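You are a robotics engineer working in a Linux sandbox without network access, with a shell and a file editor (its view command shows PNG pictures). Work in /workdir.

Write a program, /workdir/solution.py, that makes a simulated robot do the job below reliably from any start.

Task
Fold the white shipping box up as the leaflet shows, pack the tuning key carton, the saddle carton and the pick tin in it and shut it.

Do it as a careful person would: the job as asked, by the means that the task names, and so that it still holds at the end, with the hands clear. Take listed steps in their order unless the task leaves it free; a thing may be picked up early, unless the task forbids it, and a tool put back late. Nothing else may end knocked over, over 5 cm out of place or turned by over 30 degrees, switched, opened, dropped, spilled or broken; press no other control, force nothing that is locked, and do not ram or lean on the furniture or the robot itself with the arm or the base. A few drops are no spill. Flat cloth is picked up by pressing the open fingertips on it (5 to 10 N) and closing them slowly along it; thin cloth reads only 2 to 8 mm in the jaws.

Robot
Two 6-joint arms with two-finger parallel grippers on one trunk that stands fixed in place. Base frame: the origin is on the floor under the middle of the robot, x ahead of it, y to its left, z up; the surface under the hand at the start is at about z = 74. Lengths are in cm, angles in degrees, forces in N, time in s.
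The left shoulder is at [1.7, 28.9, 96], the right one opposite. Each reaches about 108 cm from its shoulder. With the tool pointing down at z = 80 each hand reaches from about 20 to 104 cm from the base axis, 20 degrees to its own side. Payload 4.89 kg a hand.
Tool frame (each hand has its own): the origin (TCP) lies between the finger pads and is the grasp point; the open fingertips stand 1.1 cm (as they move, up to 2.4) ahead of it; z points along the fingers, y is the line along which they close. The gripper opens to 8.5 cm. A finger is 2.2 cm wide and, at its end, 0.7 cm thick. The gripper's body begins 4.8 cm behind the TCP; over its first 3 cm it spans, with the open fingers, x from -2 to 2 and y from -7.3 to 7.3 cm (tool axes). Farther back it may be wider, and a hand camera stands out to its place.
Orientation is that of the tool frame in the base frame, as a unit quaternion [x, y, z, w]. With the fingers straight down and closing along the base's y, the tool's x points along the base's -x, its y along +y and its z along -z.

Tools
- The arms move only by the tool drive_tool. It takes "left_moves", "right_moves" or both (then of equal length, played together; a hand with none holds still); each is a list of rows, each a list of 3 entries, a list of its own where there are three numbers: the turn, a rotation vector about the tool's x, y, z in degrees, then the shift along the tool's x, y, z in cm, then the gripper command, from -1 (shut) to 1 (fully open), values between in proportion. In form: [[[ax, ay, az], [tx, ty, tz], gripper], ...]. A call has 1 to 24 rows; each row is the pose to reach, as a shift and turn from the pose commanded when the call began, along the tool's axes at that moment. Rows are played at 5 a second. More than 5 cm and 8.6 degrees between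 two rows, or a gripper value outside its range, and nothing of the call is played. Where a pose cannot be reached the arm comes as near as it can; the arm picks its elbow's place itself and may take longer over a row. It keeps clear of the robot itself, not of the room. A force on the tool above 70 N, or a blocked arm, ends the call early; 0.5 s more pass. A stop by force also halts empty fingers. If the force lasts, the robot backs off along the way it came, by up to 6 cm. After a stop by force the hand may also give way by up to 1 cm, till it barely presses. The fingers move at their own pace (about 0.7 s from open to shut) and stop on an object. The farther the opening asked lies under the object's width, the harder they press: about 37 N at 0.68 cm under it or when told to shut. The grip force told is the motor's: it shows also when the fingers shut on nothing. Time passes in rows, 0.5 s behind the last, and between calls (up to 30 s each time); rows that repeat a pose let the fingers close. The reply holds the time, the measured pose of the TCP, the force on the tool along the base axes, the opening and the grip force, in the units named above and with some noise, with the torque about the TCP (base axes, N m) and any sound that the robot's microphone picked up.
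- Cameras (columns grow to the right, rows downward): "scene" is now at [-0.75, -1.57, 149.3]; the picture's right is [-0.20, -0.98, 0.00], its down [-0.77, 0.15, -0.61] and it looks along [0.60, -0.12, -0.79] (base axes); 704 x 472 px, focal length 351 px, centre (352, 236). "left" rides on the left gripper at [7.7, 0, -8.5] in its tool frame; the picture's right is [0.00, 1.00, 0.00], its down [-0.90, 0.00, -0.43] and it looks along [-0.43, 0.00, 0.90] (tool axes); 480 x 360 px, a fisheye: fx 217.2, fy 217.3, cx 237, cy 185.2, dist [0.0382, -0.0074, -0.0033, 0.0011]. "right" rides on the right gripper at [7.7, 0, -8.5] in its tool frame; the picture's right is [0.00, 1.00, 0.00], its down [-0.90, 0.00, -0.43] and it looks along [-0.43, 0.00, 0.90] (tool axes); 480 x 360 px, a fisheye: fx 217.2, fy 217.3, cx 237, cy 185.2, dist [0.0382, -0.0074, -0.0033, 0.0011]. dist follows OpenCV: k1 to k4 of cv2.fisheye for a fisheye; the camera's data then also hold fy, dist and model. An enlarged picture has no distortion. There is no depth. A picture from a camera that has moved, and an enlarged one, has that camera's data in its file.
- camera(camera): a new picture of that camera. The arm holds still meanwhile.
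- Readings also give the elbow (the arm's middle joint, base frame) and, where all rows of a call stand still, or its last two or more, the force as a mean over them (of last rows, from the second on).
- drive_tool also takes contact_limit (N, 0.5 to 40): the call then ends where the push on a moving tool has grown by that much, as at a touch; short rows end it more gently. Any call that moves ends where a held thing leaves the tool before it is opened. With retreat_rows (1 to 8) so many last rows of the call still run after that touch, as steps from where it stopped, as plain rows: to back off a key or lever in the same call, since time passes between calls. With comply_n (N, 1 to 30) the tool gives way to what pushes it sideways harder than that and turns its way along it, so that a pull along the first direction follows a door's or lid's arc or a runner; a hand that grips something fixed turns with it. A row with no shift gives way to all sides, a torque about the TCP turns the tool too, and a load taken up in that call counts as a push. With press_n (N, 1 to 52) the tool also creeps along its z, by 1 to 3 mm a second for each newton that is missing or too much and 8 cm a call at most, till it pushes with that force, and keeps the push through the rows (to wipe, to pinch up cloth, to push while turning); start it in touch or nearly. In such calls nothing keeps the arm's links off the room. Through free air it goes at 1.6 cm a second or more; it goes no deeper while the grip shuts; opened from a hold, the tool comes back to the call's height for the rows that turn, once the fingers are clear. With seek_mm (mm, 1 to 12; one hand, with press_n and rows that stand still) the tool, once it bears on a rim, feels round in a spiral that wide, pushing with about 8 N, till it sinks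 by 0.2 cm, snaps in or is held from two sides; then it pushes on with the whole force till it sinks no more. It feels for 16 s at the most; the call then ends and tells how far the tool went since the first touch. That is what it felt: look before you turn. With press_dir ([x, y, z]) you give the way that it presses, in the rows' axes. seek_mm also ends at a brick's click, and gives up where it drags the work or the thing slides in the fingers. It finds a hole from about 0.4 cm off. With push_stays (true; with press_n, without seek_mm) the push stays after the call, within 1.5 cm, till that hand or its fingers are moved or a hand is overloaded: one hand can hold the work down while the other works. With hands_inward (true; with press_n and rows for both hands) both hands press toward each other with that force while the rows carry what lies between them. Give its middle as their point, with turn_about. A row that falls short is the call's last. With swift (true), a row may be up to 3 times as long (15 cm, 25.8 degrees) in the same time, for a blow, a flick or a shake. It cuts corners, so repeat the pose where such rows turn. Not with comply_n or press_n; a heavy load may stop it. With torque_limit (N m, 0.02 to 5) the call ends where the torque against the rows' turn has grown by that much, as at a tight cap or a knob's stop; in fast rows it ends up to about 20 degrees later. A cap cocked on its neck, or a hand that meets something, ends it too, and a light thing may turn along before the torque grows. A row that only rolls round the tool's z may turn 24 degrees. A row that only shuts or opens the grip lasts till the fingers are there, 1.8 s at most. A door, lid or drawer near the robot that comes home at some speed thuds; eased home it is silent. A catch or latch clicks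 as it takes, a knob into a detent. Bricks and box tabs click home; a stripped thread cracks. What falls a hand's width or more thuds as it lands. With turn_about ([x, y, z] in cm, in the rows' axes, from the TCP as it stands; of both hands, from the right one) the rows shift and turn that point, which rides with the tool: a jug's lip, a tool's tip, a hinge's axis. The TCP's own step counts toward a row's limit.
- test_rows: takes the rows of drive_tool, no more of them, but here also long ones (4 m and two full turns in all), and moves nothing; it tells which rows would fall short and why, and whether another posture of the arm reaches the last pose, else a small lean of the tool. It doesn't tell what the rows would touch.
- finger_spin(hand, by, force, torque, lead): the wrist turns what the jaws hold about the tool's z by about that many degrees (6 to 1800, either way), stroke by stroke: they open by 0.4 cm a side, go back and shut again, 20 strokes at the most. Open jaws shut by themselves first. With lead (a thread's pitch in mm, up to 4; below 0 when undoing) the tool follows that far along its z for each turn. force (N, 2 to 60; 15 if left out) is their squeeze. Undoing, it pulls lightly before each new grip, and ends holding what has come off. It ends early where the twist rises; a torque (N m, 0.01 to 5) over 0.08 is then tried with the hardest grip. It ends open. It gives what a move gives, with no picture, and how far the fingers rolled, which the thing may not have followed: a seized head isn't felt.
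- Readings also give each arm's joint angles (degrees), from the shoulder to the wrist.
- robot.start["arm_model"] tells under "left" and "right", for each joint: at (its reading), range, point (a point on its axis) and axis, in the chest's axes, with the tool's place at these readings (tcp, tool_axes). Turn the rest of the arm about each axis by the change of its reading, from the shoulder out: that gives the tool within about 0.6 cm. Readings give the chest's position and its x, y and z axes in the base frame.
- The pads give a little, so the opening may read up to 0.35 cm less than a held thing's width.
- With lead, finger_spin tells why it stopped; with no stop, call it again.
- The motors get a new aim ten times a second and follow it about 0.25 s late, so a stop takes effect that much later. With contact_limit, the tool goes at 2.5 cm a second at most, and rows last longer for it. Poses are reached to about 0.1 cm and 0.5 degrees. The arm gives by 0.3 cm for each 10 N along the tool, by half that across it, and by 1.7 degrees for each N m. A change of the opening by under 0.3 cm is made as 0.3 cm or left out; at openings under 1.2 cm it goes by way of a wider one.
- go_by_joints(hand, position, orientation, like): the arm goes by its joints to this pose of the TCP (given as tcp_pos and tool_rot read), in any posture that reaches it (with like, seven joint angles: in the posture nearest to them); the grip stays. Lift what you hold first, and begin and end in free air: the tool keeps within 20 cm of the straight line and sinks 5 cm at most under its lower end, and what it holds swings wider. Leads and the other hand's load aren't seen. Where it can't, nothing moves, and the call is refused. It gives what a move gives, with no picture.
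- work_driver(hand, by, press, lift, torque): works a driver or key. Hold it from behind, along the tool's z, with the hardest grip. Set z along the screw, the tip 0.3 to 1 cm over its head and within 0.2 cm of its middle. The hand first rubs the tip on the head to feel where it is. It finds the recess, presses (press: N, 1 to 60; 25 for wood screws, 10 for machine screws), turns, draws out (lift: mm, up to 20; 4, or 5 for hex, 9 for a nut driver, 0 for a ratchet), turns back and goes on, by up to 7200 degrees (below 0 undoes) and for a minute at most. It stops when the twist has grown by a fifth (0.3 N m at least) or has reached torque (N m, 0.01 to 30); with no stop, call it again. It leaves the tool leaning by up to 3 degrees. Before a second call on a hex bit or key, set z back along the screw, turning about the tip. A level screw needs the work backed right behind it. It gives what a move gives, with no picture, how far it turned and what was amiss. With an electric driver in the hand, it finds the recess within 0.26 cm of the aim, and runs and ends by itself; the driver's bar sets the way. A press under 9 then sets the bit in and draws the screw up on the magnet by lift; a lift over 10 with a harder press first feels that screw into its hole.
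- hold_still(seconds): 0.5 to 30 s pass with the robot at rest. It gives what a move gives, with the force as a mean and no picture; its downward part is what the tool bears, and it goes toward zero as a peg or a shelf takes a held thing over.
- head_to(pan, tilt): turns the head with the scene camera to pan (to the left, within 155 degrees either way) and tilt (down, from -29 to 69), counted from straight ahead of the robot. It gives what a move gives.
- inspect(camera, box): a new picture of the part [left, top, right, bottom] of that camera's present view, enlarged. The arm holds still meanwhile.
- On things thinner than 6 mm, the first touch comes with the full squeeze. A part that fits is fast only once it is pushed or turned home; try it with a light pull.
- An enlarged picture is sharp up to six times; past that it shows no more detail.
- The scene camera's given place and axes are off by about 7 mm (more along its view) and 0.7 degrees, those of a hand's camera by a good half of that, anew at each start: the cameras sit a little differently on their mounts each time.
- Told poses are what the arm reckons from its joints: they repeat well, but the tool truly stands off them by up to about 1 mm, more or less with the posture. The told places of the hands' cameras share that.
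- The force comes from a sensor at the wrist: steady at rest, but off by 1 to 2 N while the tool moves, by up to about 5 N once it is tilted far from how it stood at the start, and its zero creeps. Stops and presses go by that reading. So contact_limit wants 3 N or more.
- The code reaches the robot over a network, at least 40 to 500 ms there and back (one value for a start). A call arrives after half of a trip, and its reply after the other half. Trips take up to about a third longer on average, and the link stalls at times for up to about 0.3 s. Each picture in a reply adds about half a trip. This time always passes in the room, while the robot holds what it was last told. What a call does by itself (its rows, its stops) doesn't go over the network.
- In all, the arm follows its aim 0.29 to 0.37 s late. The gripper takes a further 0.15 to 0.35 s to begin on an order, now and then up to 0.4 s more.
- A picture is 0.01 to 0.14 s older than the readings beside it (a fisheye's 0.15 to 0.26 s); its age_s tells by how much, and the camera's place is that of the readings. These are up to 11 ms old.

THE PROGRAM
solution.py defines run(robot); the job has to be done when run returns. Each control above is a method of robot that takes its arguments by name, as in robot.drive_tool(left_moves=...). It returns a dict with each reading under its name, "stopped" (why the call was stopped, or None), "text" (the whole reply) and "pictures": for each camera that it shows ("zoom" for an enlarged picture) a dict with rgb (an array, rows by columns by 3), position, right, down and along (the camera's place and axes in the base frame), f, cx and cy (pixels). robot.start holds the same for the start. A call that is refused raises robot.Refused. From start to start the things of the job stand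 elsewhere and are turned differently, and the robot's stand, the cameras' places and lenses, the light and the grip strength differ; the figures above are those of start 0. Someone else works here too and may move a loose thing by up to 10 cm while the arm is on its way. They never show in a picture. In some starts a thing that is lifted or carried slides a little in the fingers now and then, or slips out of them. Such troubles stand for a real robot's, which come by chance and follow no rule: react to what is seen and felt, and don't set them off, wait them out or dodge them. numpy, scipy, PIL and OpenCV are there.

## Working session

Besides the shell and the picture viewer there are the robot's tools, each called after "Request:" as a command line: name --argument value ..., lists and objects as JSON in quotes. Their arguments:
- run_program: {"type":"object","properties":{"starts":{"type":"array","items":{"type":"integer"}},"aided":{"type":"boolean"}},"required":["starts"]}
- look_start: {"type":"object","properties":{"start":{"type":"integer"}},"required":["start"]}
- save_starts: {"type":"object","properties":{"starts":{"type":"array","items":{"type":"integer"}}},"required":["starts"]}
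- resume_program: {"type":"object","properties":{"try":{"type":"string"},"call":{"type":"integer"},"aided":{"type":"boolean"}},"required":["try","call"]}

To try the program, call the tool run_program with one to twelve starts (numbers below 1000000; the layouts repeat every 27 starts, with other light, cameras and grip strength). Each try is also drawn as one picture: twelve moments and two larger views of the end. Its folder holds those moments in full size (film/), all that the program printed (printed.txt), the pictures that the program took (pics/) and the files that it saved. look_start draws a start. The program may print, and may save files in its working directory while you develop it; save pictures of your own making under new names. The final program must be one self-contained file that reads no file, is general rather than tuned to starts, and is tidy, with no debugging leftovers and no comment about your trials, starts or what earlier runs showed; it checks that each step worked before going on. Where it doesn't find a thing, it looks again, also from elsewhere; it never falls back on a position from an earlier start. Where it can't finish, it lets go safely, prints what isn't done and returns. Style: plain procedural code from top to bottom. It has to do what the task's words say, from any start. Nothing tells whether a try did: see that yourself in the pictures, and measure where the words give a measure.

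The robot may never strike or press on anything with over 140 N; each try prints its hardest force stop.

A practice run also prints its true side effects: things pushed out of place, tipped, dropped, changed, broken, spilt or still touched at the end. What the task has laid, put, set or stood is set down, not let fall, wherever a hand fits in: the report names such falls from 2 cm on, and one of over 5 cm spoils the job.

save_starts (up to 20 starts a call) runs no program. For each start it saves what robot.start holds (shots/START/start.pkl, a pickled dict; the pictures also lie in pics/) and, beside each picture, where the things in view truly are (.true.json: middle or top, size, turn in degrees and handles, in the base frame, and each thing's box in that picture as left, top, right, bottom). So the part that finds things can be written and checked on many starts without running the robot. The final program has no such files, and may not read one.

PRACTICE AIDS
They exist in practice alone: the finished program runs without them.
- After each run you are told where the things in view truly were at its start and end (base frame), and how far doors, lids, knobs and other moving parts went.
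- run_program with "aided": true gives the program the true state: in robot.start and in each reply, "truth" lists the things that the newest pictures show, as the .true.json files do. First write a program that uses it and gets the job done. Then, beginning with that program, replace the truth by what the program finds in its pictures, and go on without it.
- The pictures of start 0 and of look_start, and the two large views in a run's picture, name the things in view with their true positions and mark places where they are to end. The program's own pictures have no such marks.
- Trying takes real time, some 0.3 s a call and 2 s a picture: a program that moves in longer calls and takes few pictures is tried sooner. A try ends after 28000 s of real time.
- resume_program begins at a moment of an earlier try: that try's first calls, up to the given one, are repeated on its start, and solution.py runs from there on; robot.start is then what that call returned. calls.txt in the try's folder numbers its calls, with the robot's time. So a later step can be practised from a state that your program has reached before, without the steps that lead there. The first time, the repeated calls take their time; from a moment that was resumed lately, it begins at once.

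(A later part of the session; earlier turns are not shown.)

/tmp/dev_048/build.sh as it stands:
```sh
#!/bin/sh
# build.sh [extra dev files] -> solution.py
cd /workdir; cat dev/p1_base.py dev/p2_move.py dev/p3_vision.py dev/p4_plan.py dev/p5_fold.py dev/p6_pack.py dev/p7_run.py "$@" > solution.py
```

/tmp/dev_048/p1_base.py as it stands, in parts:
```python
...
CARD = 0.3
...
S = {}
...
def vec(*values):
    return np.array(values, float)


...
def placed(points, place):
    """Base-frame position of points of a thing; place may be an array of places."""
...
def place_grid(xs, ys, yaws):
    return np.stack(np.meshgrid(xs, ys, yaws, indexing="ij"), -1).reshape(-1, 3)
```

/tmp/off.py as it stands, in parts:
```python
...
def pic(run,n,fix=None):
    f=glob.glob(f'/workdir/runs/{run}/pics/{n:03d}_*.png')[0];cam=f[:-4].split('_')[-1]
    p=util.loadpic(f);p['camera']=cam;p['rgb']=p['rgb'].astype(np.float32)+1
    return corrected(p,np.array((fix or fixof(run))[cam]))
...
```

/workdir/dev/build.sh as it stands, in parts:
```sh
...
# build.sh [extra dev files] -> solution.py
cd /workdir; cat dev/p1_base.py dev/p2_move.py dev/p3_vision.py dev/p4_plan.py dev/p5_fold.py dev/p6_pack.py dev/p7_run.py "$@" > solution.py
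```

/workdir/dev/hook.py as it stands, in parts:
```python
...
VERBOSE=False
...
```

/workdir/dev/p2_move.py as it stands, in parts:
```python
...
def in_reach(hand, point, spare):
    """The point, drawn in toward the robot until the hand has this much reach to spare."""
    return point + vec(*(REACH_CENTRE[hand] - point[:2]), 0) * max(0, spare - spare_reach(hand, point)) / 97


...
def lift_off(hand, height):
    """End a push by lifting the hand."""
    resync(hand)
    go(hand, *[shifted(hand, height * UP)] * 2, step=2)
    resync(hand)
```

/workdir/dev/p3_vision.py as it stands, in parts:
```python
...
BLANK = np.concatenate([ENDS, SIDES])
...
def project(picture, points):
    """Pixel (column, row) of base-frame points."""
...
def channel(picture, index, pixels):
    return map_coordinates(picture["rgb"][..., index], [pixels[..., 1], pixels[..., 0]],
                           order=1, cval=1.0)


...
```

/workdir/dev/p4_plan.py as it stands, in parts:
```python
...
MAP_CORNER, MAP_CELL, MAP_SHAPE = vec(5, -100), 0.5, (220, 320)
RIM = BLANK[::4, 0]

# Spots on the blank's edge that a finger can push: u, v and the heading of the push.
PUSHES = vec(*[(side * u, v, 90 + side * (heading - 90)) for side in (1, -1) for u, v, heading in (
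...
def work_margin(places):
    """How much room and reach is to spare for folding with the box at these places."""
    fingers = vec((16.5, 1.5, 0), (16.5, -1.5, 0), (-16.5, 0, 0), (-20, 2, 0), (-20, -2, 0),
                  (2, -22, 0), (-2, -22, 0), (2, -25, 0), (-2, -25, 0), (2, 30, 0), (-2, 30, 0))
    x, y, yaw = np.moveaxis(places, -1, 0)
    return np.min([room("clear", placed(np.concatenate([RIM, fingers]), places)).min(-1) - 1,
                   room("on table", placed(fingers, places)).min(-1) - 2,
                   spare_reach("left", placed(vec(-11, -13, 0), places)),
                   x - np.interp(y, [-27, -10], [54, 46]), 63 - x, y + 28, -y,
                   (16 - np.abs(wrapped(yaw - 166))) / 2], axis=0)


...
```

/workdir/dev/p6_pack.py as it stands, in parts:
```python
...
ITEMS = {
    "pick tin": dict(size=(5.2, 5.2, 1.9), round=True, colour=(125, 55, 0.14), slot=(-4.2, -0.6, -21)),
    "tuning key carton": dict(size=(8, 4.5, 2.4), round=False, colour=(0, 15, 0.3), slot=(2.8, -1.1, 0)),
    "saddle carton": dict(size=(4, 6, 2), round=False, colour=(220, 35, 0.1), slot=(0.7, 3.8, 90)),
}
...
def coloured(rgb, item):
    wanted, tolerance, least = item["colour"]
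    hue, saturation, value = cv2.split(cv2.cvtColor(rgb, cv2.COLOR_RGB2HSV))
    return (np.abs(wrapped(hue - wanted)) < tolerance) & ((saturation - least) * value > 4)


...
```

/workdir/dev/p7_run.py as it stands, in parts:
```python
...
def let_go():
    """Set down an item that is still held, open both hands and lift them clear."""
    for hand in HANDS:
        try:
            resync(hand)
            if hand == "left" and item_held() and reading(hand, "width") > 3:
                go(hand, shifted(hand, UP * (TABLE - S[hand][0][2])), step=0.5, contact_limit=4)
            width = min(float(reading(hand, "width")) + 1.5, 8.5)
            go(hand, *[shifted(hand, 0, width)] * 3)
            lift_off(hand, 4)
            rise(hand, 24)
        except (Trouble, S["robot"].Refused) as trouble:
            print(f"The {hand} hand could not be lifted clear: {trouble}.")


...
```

View /tmp/a.png

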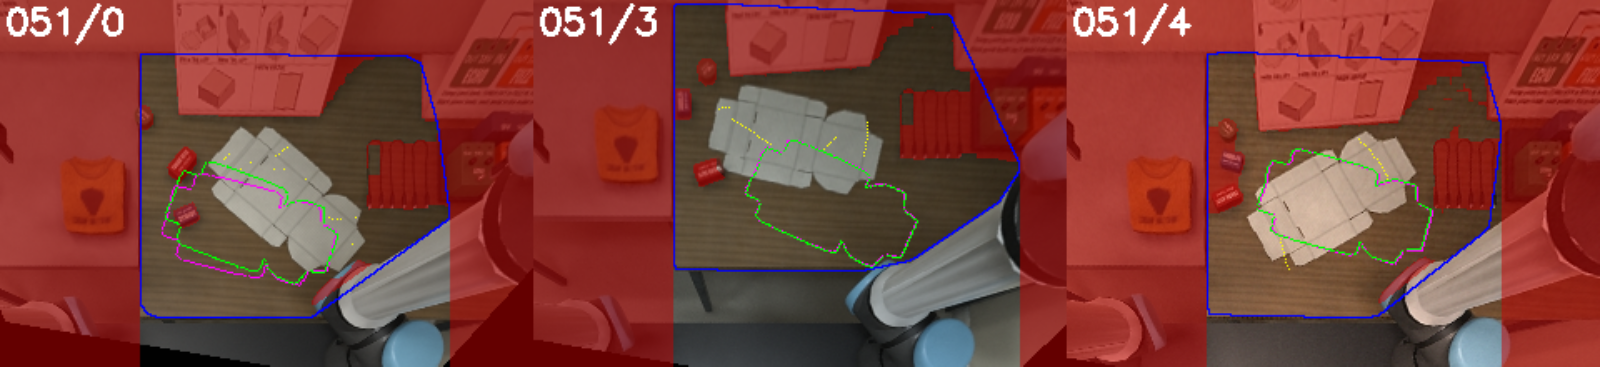

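```bash
cd /workdir; python3 - <<'E'
def sub(f,a,b):
    s=open(f).read();assert s.count(a)==1,(f,a,s.count(a));open(f,'w').write(s.replace(a,b))
f='dev/p4_plan.py'
sub(f,'''RIM = BLANK[::4, 0]
''','''RIM = BLANK[::4, 0]
FOOTPRINT = np.concatenate([RIM, place_grid(np.arange(-9, 10.0, 4.5), np.arange(-12, 26.0, 4), [0])])
''')
sub(f,'np.concatenate([RIM, fingers])','np.concatenate([FOOTPRINT, fingers])')
E
time python3 /tmp/t10.py 051_start0 051_start3 051_start4 051_start6 051_start7 051_start11 051_start20 051_start26 044_start2 044_start8
```

```text
051_start0 [ 58.5 -21.8 139.1] -> [ 53. -21. 162.] m=0.0 (-4,32:2)(-8,-17:9)(12,22:1)(4,-19:4)(-13,-9:1) end m=-0.5 minclear 1.0 4s
051_start3 [ 73.5 -12.7 167.4] -> [ 56. -24. 156.] m=2.9 (-4,-19:4)(-12,22:11)(0,-19:15)(-13,-3:7) end m=2.9 minclear 2.0 3s
051_start4 [ 52.2 -14.4 209.8] -> [ 54. -18. 164.] m=0.8 (-12,22:17)(13,-9:11)(-4,-19:1) end m=0.4 minclear 1.8 2s
051_start6 [ 59.  -12.7 106.3] -> [ 56. -23. 156.] m=3.0 (13,9:24)(-13,-9:21) end m=2.7 minclear 2.5 1s
051_start7 [ 60.6 -22.8 185.9] -> [ 57. -26. 174.] m=0.5 (-10,-13:5)(-13,9:5) end m=0.1 minclear 1.6 1s
051_start11 [ 53.9 -26.  172.5] -> [ 55. -26. 170.] m=1.0  end m=0.4 minclear 9.0 0s
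051_start20 [ 64.4 -13.3  82.8] -> [ 49. -10. 156.] m=3.0 (12,22:14)(10,-13:10)(-13,-9:21) end m=1.5 minclear 3.5 2s
051_start26 [ 61.  -14.7  77.4] -> [ 59. -22. 160.] m=2.8 (13,2:9)(-8,-17:17)(12,22:24)(-8,-17:5)(7,30:6) end m=1.3 minclear 1.5 3s
044_start2 [ 66.1 -17.8  49.3] -> [ 60. -13. 156.] m=3.0 (12,22:24)(-8,-17:21)(12,22:6)(12,22:5)(-13,-9:10) end m=2.6 minclear 2.7 3s
044_start8 [ 68.1 -27.8 178.9] -> [ 60. -27. 180.] m=0.5 (-8,-17:1)(10,26:1)(-13,6:8) end m=0.0 minclear 1.8 2s
real	0m12.455s
user	0m22.344s
sys	0m0.359s
```

View /tmp/a.png

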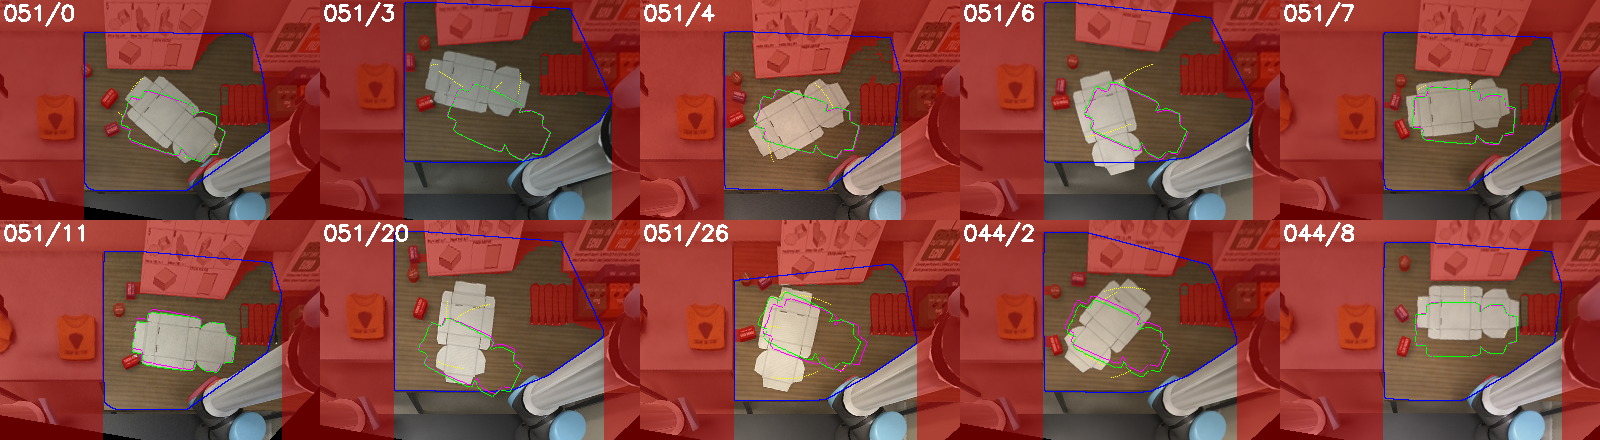

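```bash
cd /workdir; python3 - <<'E'
def sub(f,a,b):
    s=open(f).read();assert s.count(a)==1,(f,a,s.count(a));open(f,'w').write(s.replace(a,b))
sub('dev/p7_run.py','''            lift_off(hand, 4)
''','')
sub('dev/hook.py','T={}\n','''T={}
import builtins
def print(*a):
    with open('log.txt','a') as f: builtins.print(*a,file=f)
    if str(a[0])[:4] in('Stop','The ') or VERBOSE: builtins.print(*a)
''')
E
dev/build.sh dev/hook.py; python3 - <<'E'
exec(open('/tmp/off.py').read())
p=pic('051_start6',521);S['box']=vec(53.9,-17,178)
top = project(p, placed(place_grid(np.arange(-6, 6.1, 0.5), np.arange(-6, 6.1, 0.5), [CARD]), S["box"]))
for n in (523,487):
    p=pic('051_start6',n);top = project(p, placed(place_grid(np.arange(-6, 6.1, 0.5), np.arange(-6, 6.1, 0.5), [CARD]), S["box"]))
    c=np.dstack([channel(p, i, top) for i in range(3)]);print(c.dtype,[coloured(c,i).mean() for i in ITEMS.values()])
print(in_reach('left',vec(71,-22,98),12))
E
```

```text
float32 [np.float64(0.0), np.float64(0.0), np.float64(0.0)]
float32 [np.float64(0.128), np.float64(0.2032), np.float64(0.16)]
[ 61.91 -13.46  98.  ]
```

Request:
run_program --starts '[28,30,32,36,37,39,40,41,42,43]'

```text
start 28: the program ran to its end; ended at 813 s after 481 calls; force stops 0; side effects: none; picture: runs/052_start28/film.png
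truly, at the start (base frame, cm): white shipping box middle [58.8, -9.7, 74.1], turned 172.0 degrees; tuning key carton middle [43.0, 4.2, 75.2], turned 114.0 degrees; white shipping box inside top [58.8, -9.9, 74.3], turned 172.0 degrees; saddle carton middle [67.4, 16.8, 75.0], turned 165.0 degrees; pick tin middle [78.7, 15.8, 74.9], turned -1.0 degrees; folded yellow t-shirt middle [55.2, 35.5, 77.1], turned -89.0 degrees; folded yellow t-shirt middle [55.5, 35.9, 75.0], turned -91.0 degrees; white shipping box left lid wing middle [65.8, -31.3, 74.1], turned to 0.0 degrees (shut 90.0, open 0.0); white shipping box left back ear middle [68.2, -21.3, 74.1], turned to 0.0 degrees (shut 90.0, open 0.0); white shipping box lid middle [56.2, -29.6, 74.1], turned to 0.0 degrees (shut 90.0, open 0.0); black power lead middle [64.9, -47.6, 74.3]; box leaflet middle [87.9, -15.5, 87.3], turned -92.0 degrees; white shipping box lid flap middle [54.9, -38.9, 74.1], turned to 0.0 degrees (shut 90.0, open 0.0); white shipping box back wall middle [57.5, -19.9, 74.1], turned to -0.0 degrees (shut 90.0, open 0.0); black power plug middle [54.4, -45.8, 74.6], turned -90.0 degrees; black power plug middle [54.4, -49.4, 74.6], turned -90.0 degrees
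truly, at the end (base frame, cm): white shipping box lid middle [54.0, -17.8, 79.6], turned to 91.1 degrees (shut 90.0, open 0.0); white shipping box right lid wing middle [46.3, -17.2, 77.6], turned to 88.9 degrees (shut 90.0, open 0.0); white shipping box wall top middle [54.3, -9.7, 79.5], turned to 87.4 degrees (shut 90.0, open 0.0); white shipping box right side middle [45.9, -16.8, 76.8], turned to 90.3 degrees (shut 90.0, open 0.0); white shipping box lid flap middle [54.2, -10.5, 77.6], turned to 88.4 degrees (shut 90.0, open 0.0); white shipping box inner wall middle [54.2, -10.1, 76.9], turned to 91.9 degrees (shut 90.0, open 0.0); white shipping box front wall middle [54.3, -9.4, 76.8], turned to 89.5 degrees (shut 90.0, open 0.0); white shipping box back wall middle [53.8, -24.8, 76.8], turned to 87.5 degrees (shut 90.0, open 0.0); white shipping box left side middle [62.2, -17.3, 76.8], turned to 89.2 degrees (shut 90.0, open 0.0); black power plug middle [54.4, -63.0, 74.6], turned -90.0 degrees; black power plug middle [54.4, -59.4, 74.6], turned -90.0 degrees; black power plug middle [54.4, -56.2, 74.6], turned -90.0 degrees; black power plug middle [54.4, -52.6, 74.6], turned -90.0 degrees; black power plug middle [54.4, -49.4, 74.6], turned -90.0 degrees; black power plug middle [54.4, -45.8, 74.6], turned -90.0 degrees; black power lead middle [64.9, -61.2, 74.3]
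truly, parts that move: white shipping box left lid wing turns from 90 (shut) to 0 (open) degrees: 0 at the start, 0 to 150.4 on the way, 88.8 at the end; white shipping box left back ear turns from 90 (shut) to 0 (open) degrees: 0 at the start, -54.2 to 143.5 on the way, 89.4 at the end; white shipping box lid turns from 90 (shut) to 0 (open) degrees: 0 at the start, 0 to 91.1 on the way, 91.1 at the end; white shipping box lid flap turns from 90 (shut) to 0 (open) degrees: 0 at the start, -30.7 to 97.2 on the way, 88.4 at the end; white shipping box back wall turns from 90 (shut) to 0 (open) degrees: -0 at the start, -0 to 90.5 on the way, 87.5 at the end; white shipping box inner wall turns from 90 (shut) to 0 (open) degrees: -0 at the start, -0 to 108.8 on the way, 91.9 at the end; white shipping box wall top turns from 90 (shut) to 0 (open) degrees: -0 at the start, -0 to 98.1 on the way, 87.4 at the end; white shipping box front wall turns from 90 (shut) to 0 (open) degrees: -0 at the start, -0 to 90.5 on the way, 89.5 at the end
The box is folded, packed and shut.

start 30: the program ran to its end; ended at 1019 s after 488 calls; force stops 0; side effects: none; picture: runs/052_start30/film.png
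truly, at the start (base frame, cm): white shipping box middle [73.6, -12.8, 74.1], turned 167.0 degrees; tuning key carton middle [62.0, 7.0, 75.2], turned 110.0 degrees; white shipping box inside top [73.6, -12.9, 74.3], turned 167.0 degrees; saddle carton middle [82.4, 14.7, 75.0], turned 3.0 degrees; pick tin middle [92.1, 7.6, 74.9], turned 133.0 degrees; white shipping box right back ear middle [60.8, -20.4, 74.1], turned to 0.0 degrees (shut 90.0, open 0.0); white shipping box right lid wing middle [59.7, -30.6, 74.1], turned to 0.0 degrees (shut 90.0, open 0.0); folded yellow t-shirt middle [70.2, 30.5, 77.1], turned -89.0 degrees; white shipping box back wall middle [71.3, -22.8, 74.1], turned to -0.0 degrees (shut 90.0, open 0.0); white shipping box lid middle [69.2, -32.4, 74.1], turned to 0.0 degrees (shut 90.0, open 0.0); white shipping box right side middle [63.0, -10.4, 74.1], turned to -0.0 degrees (shut 90.0, open 0.0); folded yellow t-shirt middle [70.5, 30.9, 75.0], turned -91.0 degrees; white shipping box lid flap middle [67.2, -41.5, 74.1], turned to 0.0 degrees (shut 90.0, open 0.0); white shipping box left lid wing middle [78.6, -34.8, 74.1], turned to 0.0 degrees (shut 90.0, open 0.0); white shipping box left back ear middle [81.9, -25.1, 74.1], turned to 0.0 degrees (shut 90.0, open 0.0); white shipping box right front ear middle [65.3, -0.4, 74.1], turned to -0.0 degrees (shut 90.0, open 0.0)
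truly, at the end (base frame, cm): white shipping box lid middle [53.9, -17.8, 79.6], turned to 91.1 degrees (shut 90.0, open 0.0); white shipping box right lid wing middle [46.1, -17.1, 77.6], turned to 88.6 degrees (shut 90.0, open 0.0); white shipping box wall top middle [54.1, -9.7, 79.5], turned to 85.0 degrees (shut 90.0, open 0.0); white shipping box right side middle [45.7, -16.8, 76.8], turned to 89.9 degrees (shut 90.0, open 0.0); white shipping box lid flap middle [54.1, -10.5, 77.6], turned to 88.4 degrees (shut 90.0, open 0.0); white shipping box inner wall middle [54.1, -10.1, 76.9], turned to 94.2 degrees (shut 90.0, open 0.0); white shipping box front wall middle [54.1, -9.3, 76.8], turned to 89.5 degrees (shut 90.0, open 0.0); white shipping box back wall middle [53.7, -24.8, 76.8], turned to 87.5 degrees (shut 90.0, open 0.0); white shipping box left side middle [62.0, -17.3, 76.8], turned to 90.0 degrees (shut 90.0, open 0.0); black power plug middle [69.4, -64.4, 74.6], turned -90.0 degrees; black power plug middle [69.4, -61.2, 74.6], turned -90.0 degrees; black power plug middle [69.4, -68.0, 74.6], turned -90.0 degrees; black power plug middle [69.4, -57.6, 74.6], turned -90.0 degrees; black power plug middle [69.4, -54.4, 74.6], turned -90.0 degrees; black power plug middle [69.4, -50.8, 74.6], turned -90.0 degrees
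truly, parts that move: white shipping box right back ear turns from 90 (shut) to 0 (open) degrees: 0 at the start, -50.5 to 147.2 on the way, 89.5 at the end; white shipping box right lid wing turns from 90 (shut) to 0 (open) degrees: 0 at the start, 0 to 150.7 on the way, 88.6 at the end; white shipping box back wall turns from 90 (shut) to 0 (open) degrees: -0 at the start, -0 to 90.5 on the way, 87.5 at the end; white shipping box lid turns from 90 (shut) to 0 (open) degrees: 0 at the start, -3.3 to 91.1 on the way, 91.1 at the end; white shipping box right side turns from 90 (shut) to 0 (open) degrees: -0 at the start, -0 to 152.4 on the way, 89.9 at the end; white shipping box lid flap turns from 90 (shut) to 0 (open) degrees: 0 at the start, -30.1 to 98.9 on the way, 88.4 at the end; white shipping box left lid wing turns from 90 (shut) to 0 (open) degrees: 0 at the start, 0 to 150.8 on the way, 88.7 at the end; white shipping box left back ear turns from 90 (shut) to 0 (open) degrees: 0 at the start, -60.1 to 148.2 on the way, 89.5 at the end
The box is folded, packed and shut.

start 32: the program ran to its end; ended at 855 s after 481 calls; force stops 0; side effects: none; picture: runs/052_start32/film.png
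truly, at the start (base frame, cm): white shipping box middle [59.5, -7.2, 74.1], turned 117.0 degrees; tuning key carton middle [61.8, 20.5, 75.2], turned 5.0 degrees; white shipping box inside top [59.4, -7.3, 74.3], turned 117.0 degrees; saddle carton middle [77.5, 16.8, 75.0], turned -30.0 degrees; pick tin middle [76.2, 26.7, 74.9], turned -115.0 degrees; white shipping box back wall middle [50.4, -11.9, 74.1], turned to -0.0 degrees (shut 90.0, open 0.0); white shipping box left back ear middle [55.4, -21.5, 74.1], turned to 0.0 degrees (shut 90.0, open 0.0); white shipping box left side middle [64.5, -16.8, 74.1], turned to -0.0 degrees (shut 90.0, open 0.0); white shipping box right back ear middle [45.5, -2.3, 74.1], turned to 0.0 degrees (shut 90.0, open 0.0); white shipping box right side middle [54.6, 2.4, 74.1], turned to -0.0 degrees (shut 90.0, open 0.0); white shipping box lid middle [41.7, -16.4, 74.1], turned to 0.0 degrees (shut 90.0, open 0.0); white shipping box front wall middle [68.7, -2.5, 74.1], turned to -0.0 degrees (shut 90.0, open 0.0); white shipping box left lid wing middle [45.8, -25.2, 74.1], turned to 0.0 degrees (shut 90.0, open 0.0); white shipping box right lid wing middle [36.9, -8.0, 74.1], turned to 0.0 degrees (shut 90.0, open 0.0); white shipping box left front ear middle [73.6, -12.1, 74.1], turned to -0.0 degrees (shut 90.0, open 0.0); white shipping box wall top middle [71.4, -1.1, 74.1], turned to -0.0 degrees (shut 90.0, open 0.0)
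truly, at the end (base frame, cm): white shipping box lid middle [54.0, -17.6, 79.5], turned to 92.1 degrees (shut 90.0, open 0.0); white shipping box right lid wing middle [46.3, -17.0, 77.5], turned to 88.7 degrees (shut 90.0, open 0.0); white shipping box wall top middle [54.3, -9.6, 79.5], turned to 86.2 degrees (shut 90.0, open 0.0); white shipping box right side middle [45.9, -16.6, 76.8], turned to 89.8 degrees (shut 90.0, open 0.0); white shipping box lid flap middle [54.3, -10.4, 77.3], turned to 87.6 degrees (shut 90.0, open 0.0); white shipping box inner wall middle [54.3, -9.9, 76.9], turned to 93.0 degrees (shut 90.0, open 0.0); white shipping box front wall middle [54.3, -9.2, 76.8], turned to 89.5 degrees (shut 90.0, open 0.0); white shipping box back wall middle [53.8, -24.7, 76.8], turned to 87.6 degrees (shut 90.0, open 0.0); white shipping box left side middle [62.2, -17.2, 76.8], turned to 89.9 degrees (shut 90.0, open 0.0); black power plug middle [54.4, -58.0, 74.6], turned -90.0 degrees; black power plug middle [54.4, -54.4, 74.6], turned -90.0 degrees; black power plug middle [54.4, -51.2, 74.6], turned -90.0 degrees; black power plug middle [54.4, -47.6, 74.6], turned -90.0 degrees; black power plug middle [54.4, -40.8, 74.6], turned -90.0 degrees; black power plug middle [54.4, -44.4, 74.6], turned -90.0 degrees; black power lead middle [64.9, -56.2, 74.3]
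truly, parts that move: white shipping box back wall turns from 90 (shut) to 0 (open) degrees: -0 at the start, -0 to 90.5 on the way, 87.6 at the end; white shipping box left back ear turns from 90 (shut) to 0 (open) degrees: 0 at the start, -59.4 to 147.7 on the way, 89.5 at the end; white shipping box left side turns from 90 (shut) to 0 (open) degrees: -0 at the start, -0 to 155 on the way, 89.9 at the end; white shipping box right back ear turns from 90 (shut) to 0 (open) degrees: 0 at the start, -52.9 to 147.1 on the way, 89.5 at the end; white shipping box right side turns from 90 (shut) to 0 (open) degrees: -0 at the start, -0 to 153.1 on the way, 89.8 at the end; white shipping box lid turns from 90 (shut) to 0 (open) degrees: 0 at the start, -1.2 to 92.1 on the way, 92.1 at the end; white shipping box front wall turns from 90 (shut) to 0 (open) degrees: -0 at the start, -0 to 90.5 on the way, 89.5 at the end; white shipping box left lid wing turns from 90 (shut) to 0 (open) degrees: 0 at the start, -1 to 149.9 on the way, 88.5 at the end
The box is folded, packed and shut.

start 36: the program ran to its end; ended at 862 s after 473 calls; force stops 0; side effects: none; picture: runs/052_start36/film.png
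truly, at the start (base frame, cm): white shipping box middle [68.1, -19.3, 74.1], turned 138.0 degrees; tuning key carton middle [63.8, 5.4, 75.2], turned -51.0 degrees; white shipping box inside top [68.0, -19.4, 74.3], turned 138.0 degrees; saddle carton middle [75.4, 6.6, 75.0], turned 55.0 degrees; pick tin middle [88.9, 0.3, 74.9], turned 179.0 degrees; white shipping box left back ear middle [69.4, -34.1, 74.1], turned to 0.0 degrees (shut 90.0, open 0.0); white shipping box left lid wing middle [61.8, -41.0, 74.1], turned to 0.0 degrees (shut 90.0, open 0.0); folded yellow t-shirt middle [70.2, 25.6, 77.1], turned -89.0 degrees; white shipping box left side middle [76.2, -26.5, 74.1], turned to -0.0 degrees (shut 90.0, open 0.0); white shipping box back wall middle [61.2, -27.0, 74.1], turned to -0.0 degrees (shut 90.0, open 0.0); white shipping box lid middle [54.7, -34.4, 74.1], turned to 0.0 degrees (shut 90.0, open 0.0); folded yellow t-shirt middle [70.5, 26.0, 75.0], turned -91.0 degrees; black power plug middle [69.4, -55.8, 74.6], turned -90.0 degrees; white shipping box left front ear middle [83.0, -18.8, 74.1], turned to -0.0 degrees (shut 90.0, open 0.0); white shipping box lid flap middle [48.5, -41.3, 74.1], turned to 0.0 degrees (shut 90.0, open 0.0); white shipping box right back ear middle [53.2, -19.8, 74.1], turned to 0.0 degrees (shut 90.0, open 0.0)
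truly, at the end (base frame, cm): white shipping box lid middle [53.8, -17.4, 79.6], turned to 90.9 degrees (shut 90.0, open 0.0); white shipping box right lid wing middle [46.1, -16.7, 77.6], turned to 89.1 degrees (shut 90.0, open 0.0); white shipping box wall top middle [54.1, -9.3, 79.5], turned to 87.5 degrees (shut 90.0, open 0.0); white shipping box right side middle [45.7, -16.4, 76.8], turned to 90.1 degrees (shut 90.0, open 0.0); white shipping box lid flap middle [54.1, -10.2, 77.6], turned to 88.6 degrees (shut 90.0, open 0.0); white shipping box inner wall middle [54.1, -9.7, 76.9], turned to 91.7 degrees (shut 90.0, open 0.0); white shipping box back wall middle [53.5, -24.5, 76.8], turned to 87.5 degrees (shut 90.0, open 0.0); white shipping box front wall middle [54.1, -9.0, 76.8], turned to 89.5 degrees (shut 90.0, open 0.0); white shipping box left side middle [62.0, -17.0, 76.8], turned to 89.7 degrees (shut 90.0, open 0.0); black power plug middle [69.5, -62.6, 74.6], turned -90.0 degrees; black power plug middle [69.5, -66.2, 74.6], turned -90.0 degrees; black power plug middle [69.5, -59.4, 74.6], turned -90.0 degrees; black power plug middle [69.5, -69.4, 74.6], turned -90.0 degrees; black power plug middle [69.4, -55.8, 74.6], turned -90.0 degrees; black power plug middle [69.5, -73.0, 74.6], turned -90.0 degrees
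truly, parts that move: white shipping box left back ear turns from 90 (shut) to 0 (open) degrees: 0 at the start, -49.2 to 146.1 on the way, 89.5 at the end; white shipping box left lid wing turns from 90 (shut) to 0 (open) degrees: 0 at the start, 0 to 151.2 on the way, 89.3 at the end; white shipping box left side turns from 90 (shut) to 0 (open) degrees: -0 at the start, -0 to 152.1 on the way, 89.7 at the end; white shipping box back wall turns from 90 (shut) to 0 (open) degrees: -0 at the start, -0 to 90.5 on the way, 87.5 at the end; white shipping box lid turns from 90 (shut) to 0 (open) degrees: 0 at the start, -0.8 to 90.9 on the way, 90.9 at the end; white shipping box left front ear turns from 90 (shut) to 0 (open) degrees: -0 at the start, -49.2 to 147.5 on the way, 89.6 at the end; white shipping box lid flap turns from 90 (shut) to 0 (open) degrees: 0 at the start, -29.2 to 98.9 on the way, 88.6 at the end; white shipping box right back ear turns from 90 (shut) to 0 (open) degrees: 0 at the start, -48.6 to 147.7 on the way, 89.5 at the end
The box is folded, packed and shut.

start 37: the program ran to its end; ended at 195 s after 120 calls; force stops 1, the hardest at 104 N; side effects: none; picture: runs/052_start37/film.png
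truly, at the start (base frame, cm): white shipping box middle [49.0, -9.0, 74.1], turned 130.0 degrees; tuning key carton middle [88.6, 13.0, 75.2], turned 93.0 degrees; white shipping box inside top [48.8, -9.1, 74.3], turned 130.0 degrees; saddle carton middle [58.7, 17.4, 75.0], turned 164.0 degrees; pick tin middle [69.4, 6.2, 74.9], turned -94.0 degrees; white shipping box left back ear middle [48.1, -23.8, 74.1], turned to 0.0 degrees (shut 90.0, open 0.0); white shipping box left side middle [55.9, -17.2, 74.1], turned to -0.0 degrees (shut 90.0, open 0.0); white shipping box left lid wing middle [39.6, -29.6, 74.1], turned to 0.0 degrees (shut 90.0, open 0.0); white shipping box back wall middle [41.1, -15.6, 74.1], turned to -0.0 degrees (shut 90.0, open 0.0); white shipping box left front ear middle [63.8, -10.6, 74.1], turned to -0.0 degrees (shut 90.0, open 0.0); folded yellow t-shirt middle [55.2, 35.5, 77.1], turned -89.0 degrees; white shipping box lid middle [33.6, -22.0, 74.1], turned to 0.0 degrees (shut 90.0, open 0.0); black power plug middle [54.4, -45.8, 74.6], turned -90.0 degrees; white shipping box front wall middle [56.9, -2.3, 74.1], turned to -0.0 degrees (shut 90.0, open 0.0); folded yellow t-shirt middle [55.5, 35.9, 75.0], turned -91.0 degrees; white shipping box wall top middle [59.1, -0.4, 74.1], turned to -0.0 degrees (shut 90.0, open 0.0)
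truly, at the end (base frame, cm): white shipping box middle [50.8, -11.1, 74.2], turned 165.0 degrees; tuning key carton middle [88.6, 13.0, 75.2], turned 93.0 degrees; white shipping box inside top [50.7, -11.2, 74.3], turned 165.0 degrees; saddle carton middle [58.7, 17.4, 75.0], turned 164.0 degrees; pick tin middle [69.4, 6.2, 74.9], turned -94.0 degrees; white shipping box right side middle [42.8, -9.0, 76.8], turned to 89.0 degrees (shut 90.0, open 0.0); white shipping box left side middle [61.2, -13.8, 74.2], turned to 0.0 degrees (shut 90.0, open 0.0); white shipping box front wall middle [53.4, -1.1, 74.2], turned to 0.0 degrees (shut 90.0, open 0.0); white shipping box right front ear middle [44.3, 1.0, 76.8], turned to -22.6 degrees (shut 90.0, open 0.0); white shipping box left front ear middle [63.8, -3.9, 74.2], turned to 0.1 degrees (shut 90.0, open 0.0); white shipping box wall top middle [54.2, 1.8, 74.2], turned to -0.0 degrees (shut 90.0, open 0.0); white shipping box back wall middle [48.1, -21.1, 74.2], turned to 0.0 degrees (shut 90.0, open 0.0); white shipping box right back ear middle [39.2, -18.4, 76.8], turned to -22.6 degrees (shut 90.0, open 0.0); white shipping box left back ear middle [58.6, -23.7, 74.2], turned to 0.0 degrees (shut 90.0, open 0.0); white shipping box inner wall middle [54.9, 4.7, 74.2], turned to -0.0 degrees (shut 90.0, open 0.0); white shipping box left lid wing middle [54.9, -33.3, 74.2], turned to 0.0 degrees (shut 90.0, open 0.0)
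truly, parts that move: white shipping box left back ear turns from 90 (shut) to 0 (open) degrees: 0 at the start, 0 to 0 on the way, 0 at the end; white shipping box left side turns from 90 (shut) to 0 (open) degrees: -0 at the start, -0 to -0 on the way, 0 at the end; white shipping box left lid wing turns from 90 (shut) to 0 (open) degrees: 0 at the start, 0 to 0 on the way, 0 at the end; white shipping box back wall turns from 90 (shut) to 0 (open) degrees: -0 at the start, -0 to -0 on the way, 0 at the end; white shipping box left front ear turns from 90 (shut) to 0 (open) degrees: -0 at the start, -0 to 0.1 on the way, 0.1 at the end; white shipping box lid turns from 90 (shut) to 0 (open) degrees: 0 at the start, 0 to 0 on the way, -0 at the end; white shipping box front wall turns from 90 (shut) to 0 (open) degrees: -0 at the start, -0 to -0 on the way, 0 at the end; white shipping box wall top turns from 90 (shut) to 0 (open) degrees: -0 at the start, -0 to -0 on the way, -0 at the end
Stopped: stopped in row 7 (left hand): the force on the tool passed its limit at 104 N (the readings are from after the stop) (hand on the other arm); the commanded pose is now the measured one. Not done: fold the tray, fold the lid, pack the items, shut the box.
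The left hand could not be lifted clear: the left hand cannot get to where it is needed.

start 39: the program ran to its end; ended at 832 s after 450 calls; force stops 0; side effects: none; picture: runs/052_start39/film.png
truly, at the start (base frame, cm): white shipping box middle [65.1, -21.5, 74.1], turned 122.0 degrees; tuning key carton middle [49.9, 4.1, 75.2], turned -148.0 degrees; white shipping box inside top [65.0, -21.6, 74.3], turned 122.0 degrees; saddle carton middle [59.9, 3.7, 75.0], turned 53.0 degrees; pick tin middle [75.3, 5.7, 74.9], turned -124.0 degrees; white shipping box left lid wing middle [52.9, -40.6, 74.1], turned to 0.0 degrees (shut 90.0, open 0.0); white shipping box lid middle [48.0, -32.1, 74.1], turned to 0.0 degrees (shut 90.0, open 0.0); white shipping box back wall middle [56.4, -27.0, 74.1], turned to -0.0 degrees (shut 90.0, open 0.0); white shipping box left back ear middle [62.1, -36.1, 74.1], turned to 0.0 degrees (shut 90.0, open 0.0); white shipping box lid flap middle [40.1, -37.0, 74.1], turned to 0.0 degrees (shut 90.0, open 0.0); white shipping box right lid wing middle [42.6, -24.0, 74.1], turned to 0.0 degrees (shut 90.0, open 0.0); white shipping box right back ear middle [50.7, -17.8, 74.1], turned to 0.0 degrees (shut 90.0, open 0.0); white shipping box left side middle [70.8, -30.7, 74.1], turned to -0.0 degrees (shut 90.0, open 0.0); folded yellow t-shirt middle [65.2, 25.6, 77.1], turned -89.0 degrees; folded yellow t-shirt middle [65.5, 26.0, 75.0], turned -91.0 degrees; white shipping box right side middle [59.5, -12.3, 74.1], turned to -0.0 degrees (shut 90.0, open 0.0)
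truly, at the end (base frame, cm): white shipping box lid middle [53.9, -17.5, 79.7], turned to 90.2 degrees (shut 90.0, open 0.0); white shipping box right lid wing middle [46.2, -16.8, 77.7], turned to 89.2 degrees (shut 90.0, open 0.0); white shipping box wall top middle [54.2, -9.4, 79.5], turned to 86.8 degrees (shut 90.0, open 0.0); white shipping box right side middle [45.8, -16.5, 76.8], turned to 90.2 degrees (shut 90.0, open 0.0); white shipping box lid flap middle [54.1, -10.2, 77.8], turned to 89.1 degrees (shut 90.0, open 0.0); white shipping box inner wall middle [54.1, -9.8, 76.9], turned to 92.4 degrees (shut 90.0, open 0.0); white shipping box back wall middle [53.7, -24.5, 76.8], turned to 87.4 degrees (shut 90.0, open 0.0); white shipping box front wall middle [54.2, -9.1, 76.8], turned to 89.5 degrees (shut 90.0, open 0.0); white shipping box left side middle [62.1, -17.0, 76.8], turned to 90.1 degrees (shut 90.0, open 0.0); black power plug middle [64.5, -62.6, 74.6], turned -90.0 degrees; black power plug middle [64.5, -66.2, 74.6], turned -90.0 degrees; black power plug middle [64.5, -59.4, 74.6], turned -90.0 degrees; black power plug middle [64.5, -69.4, 74.6], turned -90.0 degrees; black power plug middle [64.4, -55.8, 74.6], turned -90.0 degrees; black power plug middle [64.5, -73.0, 74.6], turned -90.0 degrees; black power lead middle [75.0, -64.4, 74.3]
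truly, parts that move: white shipping box left lid wing turns from 90 (shut) to 0 (open) degrees: 0 at the start, 0 to 150.6 on the way, 89.5 at the end; white shipping box lid turns from 90 (shut) to 0 (open) degrees: 0 at the start, -2.3 to 90.2 on the way, 90.2 at the end; white shipping box back wall turns from 90 (shut) to 0 (open) degrees: -0 at the start, -0 to 90.5 on the way, 87.4 at the end; white shipping box left back ear turns from 90 (shut) to 0 (open) degrees: 0 at the start, -50.3 to 147.7 on the way, 89.5 at the end; white shipping box lid flap turns from 90 (shut) to 0 (open) degrees: 0 at the start, -28.7 to 100.6 on the way, 89.1 at the end; white shipping box right lid wing turns from 90 (shut) to 0 (open) degrees: 0 at the start, 0 to 150.4 on the way, 89.2 at the end; white shipping box right back ear turns from 90 (shut) to 0 (open) degrees: 0 at the start, -46.6 to 147.8 on the way, 89.5 at the end; white shipping box left side turns from 90 (shut) to 0 (open) degrees: -0 at the start, -0 to 152.4 on the way, 90.1 at the end
The box is folded, packed and shut.

start 40: the program ran to its end; ended at 763 s after 432 calls; force stops 0; side effects: none; picture: runs/052_start40/film.png
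truly, at the start (base frame, cm): white shipping box middle [55.5, -12.3, 74.1], turned 149.0 degrees; tuning key carton middle [54.8, 15.5, 75.2], turned -9.0 degrees; white shipping box inside top [55.4, -12.5, 74.3], turned 149.0 degrees; saddle carton middle [68.9, 18.0, 75.0], turned 157.0 degrees; pick tin middle [80.5, 12.1, 74.9], turned -26.0 degrees; folded yellow t-shirt middle [55.2, 35.5, 77.1], turned -89.0 degrees; white shipping box back wall middle [50.2, -21.2, 74.1], turned to -0.0 degrees (shut 90.0, open 0.0); white shipping box left back ear middle [59.6, -26.6, 74.1], turned to 0.0 degrees (shut 90.0, open 0.0); folded yellow t-shirt middle [55.5, 35.9, 75.0], turned -91.0 degrees; white shipping box left side middle [64.8, -17.8, 74.1], turned to -0.0 degrees (shut 90.0, open 0.0); white shipping box right back ear middle [41.0, -15.6, 74.1], turned to 0.0 degrees (shut 90.0, open 0.0); white shipping box right side middle [46.2, -6.8, 74.1], turned to -0.0 degrees (shut 90.0, open 0.0); white shipping box lid middle [45.2, -29.6, 74.1], turned to 0.0 degrees (shut 90.0, open 0.0); white shipping box front wall middle [60.7, -3.4, 74.1], turned to -0.0 degrees (shut 90.0, open 0.0); white shipping box left lid wing middle [53.4, -34.9, 74.1], turned to 0.0 degrees (shut 90.0, open 0.0); white shipping box right lid wing middle [36.7, -25.0, 74.1], turned to 0.0 degrees (shut 90.0, open 0.0)
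truly, at the end (base frame, cm): white shipping box lid middle [53.9, -17.7, 79.6], turned to 91.6 degrees (shut 90.0, open 0.0); white shipping box right lid wing middle [46.2, -17.1, 77.5], turned to 89.3 degrees (shut 90.0, open 0.0); white shipping box wall top middle [54.2, -9.6, 79.5], turned to 87.5 degrees (shut 90.0, open 0.0); white shipping box right side middle [45.8, -16.7, 76.8], turned to 90.2 degrees (shut 90.0, open 0.0); white shipping box lid flap middle [54.1, -10.4, 77.5], turned to 88.0 degrees (shut 90.0, open 0.0); white shipping box inner wall middle [54.1, -10.0, 76.9], turned to 91.7 degrees (shut 90.0, open 0.0); white shipping box front wall middle [54.2, -9.3, 76.8], turned to 89.5 degrees (shut 90.0, open 0.0); white shipping box back wall middle [53.7, -24.7, 76.8], turned to 87.5 degrees (shut 90.0, open 0.0); white shipping box left side middle [62.1, -17.2, 76.8], turned to 90.0 degrees (shut 90.0, open 0.0); black power plug middle [54.4, -63.0, 74.6], turned -90.0 degrees; black power plug middle [54.4, -59.4, 74.6], turned -90.0 degrees; black power plug middle [54.4, -56.2, 74.6], turned -90.0 degrees; black power plug middle [54.4, -52.6, 74.6], turned -90.0 degrees; black power plug middle [54.4, -49.4, 74.6], turned -90.0 degrees; black power plug middle [54.4, -45.8, 74.6], turned -90.0 degrees; black power lead middle [64.9, -61.2, 74.3]
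truly, parts that move: white shipping box back wall turns from 90 (shut) to 0 (open) degrees: -0 at the start, -0 to 90.5 on the way, 87.5 at the end; white shipping box left back ear turns from 90 (shut) to 0 (open) degrees: 0 at the start, -50.5 to 147.5 on the way, 89.5 at the end; white shipping box left side turns from 90 (shut) to 0 (open) degrees: -0 at the start, -0 to 152.4 on the way, 90 at the end; white shipping box right back ear turns from 90 (shut) to 0 (open) degrees: 0 at the start, -46.6 to 148.1 on the way, 89.5 at the end; white shipping box right side turns from 90 (shut) to 0 (open) degrees: -0 at the start, -0 to 151.3 on the way, 90.2 at the end; white shipping box lid turns from 90 (shut) to 0 (open) degrees: 0 at the start, -3.3 to 91.6 on the way, 91.6 at the end; white shipping box front wall turns from 90 (shut) to 0 (open) degrees: -0 at the start, -0 to 90.5 on the way, 89.5 at the end; white shipping box left lid wing turns from 90 (shut) to 0 (open) degrees: 0 at the start, 0 to 151 on the way, 89.2 at the end
The box is folded, packed and shut.

start 41: the program ran to its end; ended at 880 s after 469 calls; force stops 0; side effects: none; picture: runs/052_start41/film.png
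truly, at the start (base frame, cm): white shipping box middle [64.5, -7.1, 74.1], turned 171.0 degrees; tuning key carton middle [57.5, 13.6, 75.2], turned 46.0 degrees; white shipping box inside top [64.4, -7.3, 74.3], turned 171.0 degrees; saddle carton middle [93.2, 15.5, 75.0], turned -165.0 degrees; pick tin middle [81.5, 15.8, 74.9], turned 103.0 degrees; folded yellow t-shirt middle [65.2, 35.5, 77.1], turned -89.0 degrees; folded yellow t-shirt middle [65.5, 35.9, 75.0], turned -91.0 degrees; white shipping box right back ear middle [52.1, -15.5, 74.1], turned to 0.0 degrees (shut 90.0, open 0.0); white shipping box right lid wing middle [51.5, -25.7, 74.1], turned to 0.0 degrees (shut 90.0, open 0.0); white shipping box back wall middle [62.8, -17.3, 74.1], turned to -0.0 degrees (shut 90.0, open 0.0); white shipping box inner wall middle [67.1, 8.9, 74.1], turned to -0.0 degrees (shut 90.0, open 0.0); white shipping box right side middle [53.8, -5.4, 74.1], turned to -0.0 degrees (shut 90.0, open 0.0); white shipping box lid middle [61.1, -27.0, 74.1], turned to 0.0 degrees (shut 90.0, open 0.0); white shipping box wall top middle [66.7, 6.0, 74.1], turned to -0.0 degrees (shut 90.0, open 0.0); white shipping box right front ear middle [55.5, 4.8, 74.1], turned to -0.0 degrees (shut 90.0, open 0.0); white shipping box front wall middle [66.2, 3.1, 74.1], turned to -0.0 degrees (shut 90.0, open 0.0)
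truly, at the end (base frame, cm): white shipping box lid middle [54.0, -17.7, 79.7], turned to 90.7 degrees (shut 90.0, open 0.0); white shipping box right lid wing middle [46.3, -17.1, 77.7], turned to 89.1 degrees (shut 90.0, open 0.0); white shipping box wall top middle [54.3, -9.6, 79.5], turned to 86.2 degrees (shut 90.0, open 0.0); white shipping box right side middle [45.9, -16.7, 76.8], turned to 90.1 degrees (shut 90.0, open 0.0); white shipping box lid flap middle [54.3, -10.5, 77.7], turned to 88.7 degrees (shut 90.0, open 0.0); white shipping box inner wall middle [54.3, -10.0, 76.9], turned to 93.0 degrees (shut 90.0, open 0.0); white shipping box back wall middle [53.8, -24.8, 76.8], turned to 87.5 degrees (shut 90.0, open 0.0); white shipping box front wall middle [54.3, -9.3, 76.8], turned to 89.5 degrees (shut 90.0, open 0.0); white shipping box left side middle [62.2, -17.2, 76.8], turned to 89.5 degrees (shut 90.0, open 0.0); black power plug middle [64.4, -63.0, 74.6], turned -90.0 degrees; black power plug middle [64.4, -59.4, 74.6], turned -90.0 degrees; black power plug middle [64.4, -56.2, 74.6], turned -90.0 degrees; black power plug middle [64.4, -52.6, 74.6], turned -90.0 degrees; black power plug middle [64.4, -49.4, 74.6], turned -90.0 degrees; black power plug middle [64.4, -45.8, 74.6], turned -90.0 degrees; black power lead middle [74.9, -61.2, 74.3]
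truly, parts that move: white shipping box right back ear turns from 90 (shut) to 0 (open) degrees: 0 at the start, -45.5 to 148 on the way, 89.5 at the end; white shipping box right lid wing turns from 90 (shut) to 0 (open) degrees: 0 at the start, 0 to 150.6 on the way, 89.1 at the end; white shipping box back wall turns from 90 (shut) to 0 (open) degrees: -0 at the start, -0 to 90.5 on the way, 87.5 at the end; white shipping box inner wall turns from 90 (shut) to 0 (open) degrees: -0 at the start, -0 to 108.7 on the way, 93 at the end; white shipping box right side turns from 90 (shut) to 0 (open) degrees: -0 at the start, -0 to 151.1 on the way, 90.1 at the end; white shipping box lid turns from 90 (shut) to 0 (open) degrees: 0 at the start, -1.2 to 90.7 on the way, 90.7 at the end; white shipping box wall top turns from 90 (shut) to 0 (open) degrees: -0 at the start, -0 to 98 on the way, 86.2 at the end; white shipping box right front ear turns from 90 (shut) to 0 (open) degrees: -0 at the start, -45.6 to 148.3 on the way, 89.6 at the end
The box is folded, packed and shut.

start 42: the program ran to its end; ended at 919 s after 483 calls; force stops 0; side effects: none; picture: runs/052_start42/film.png
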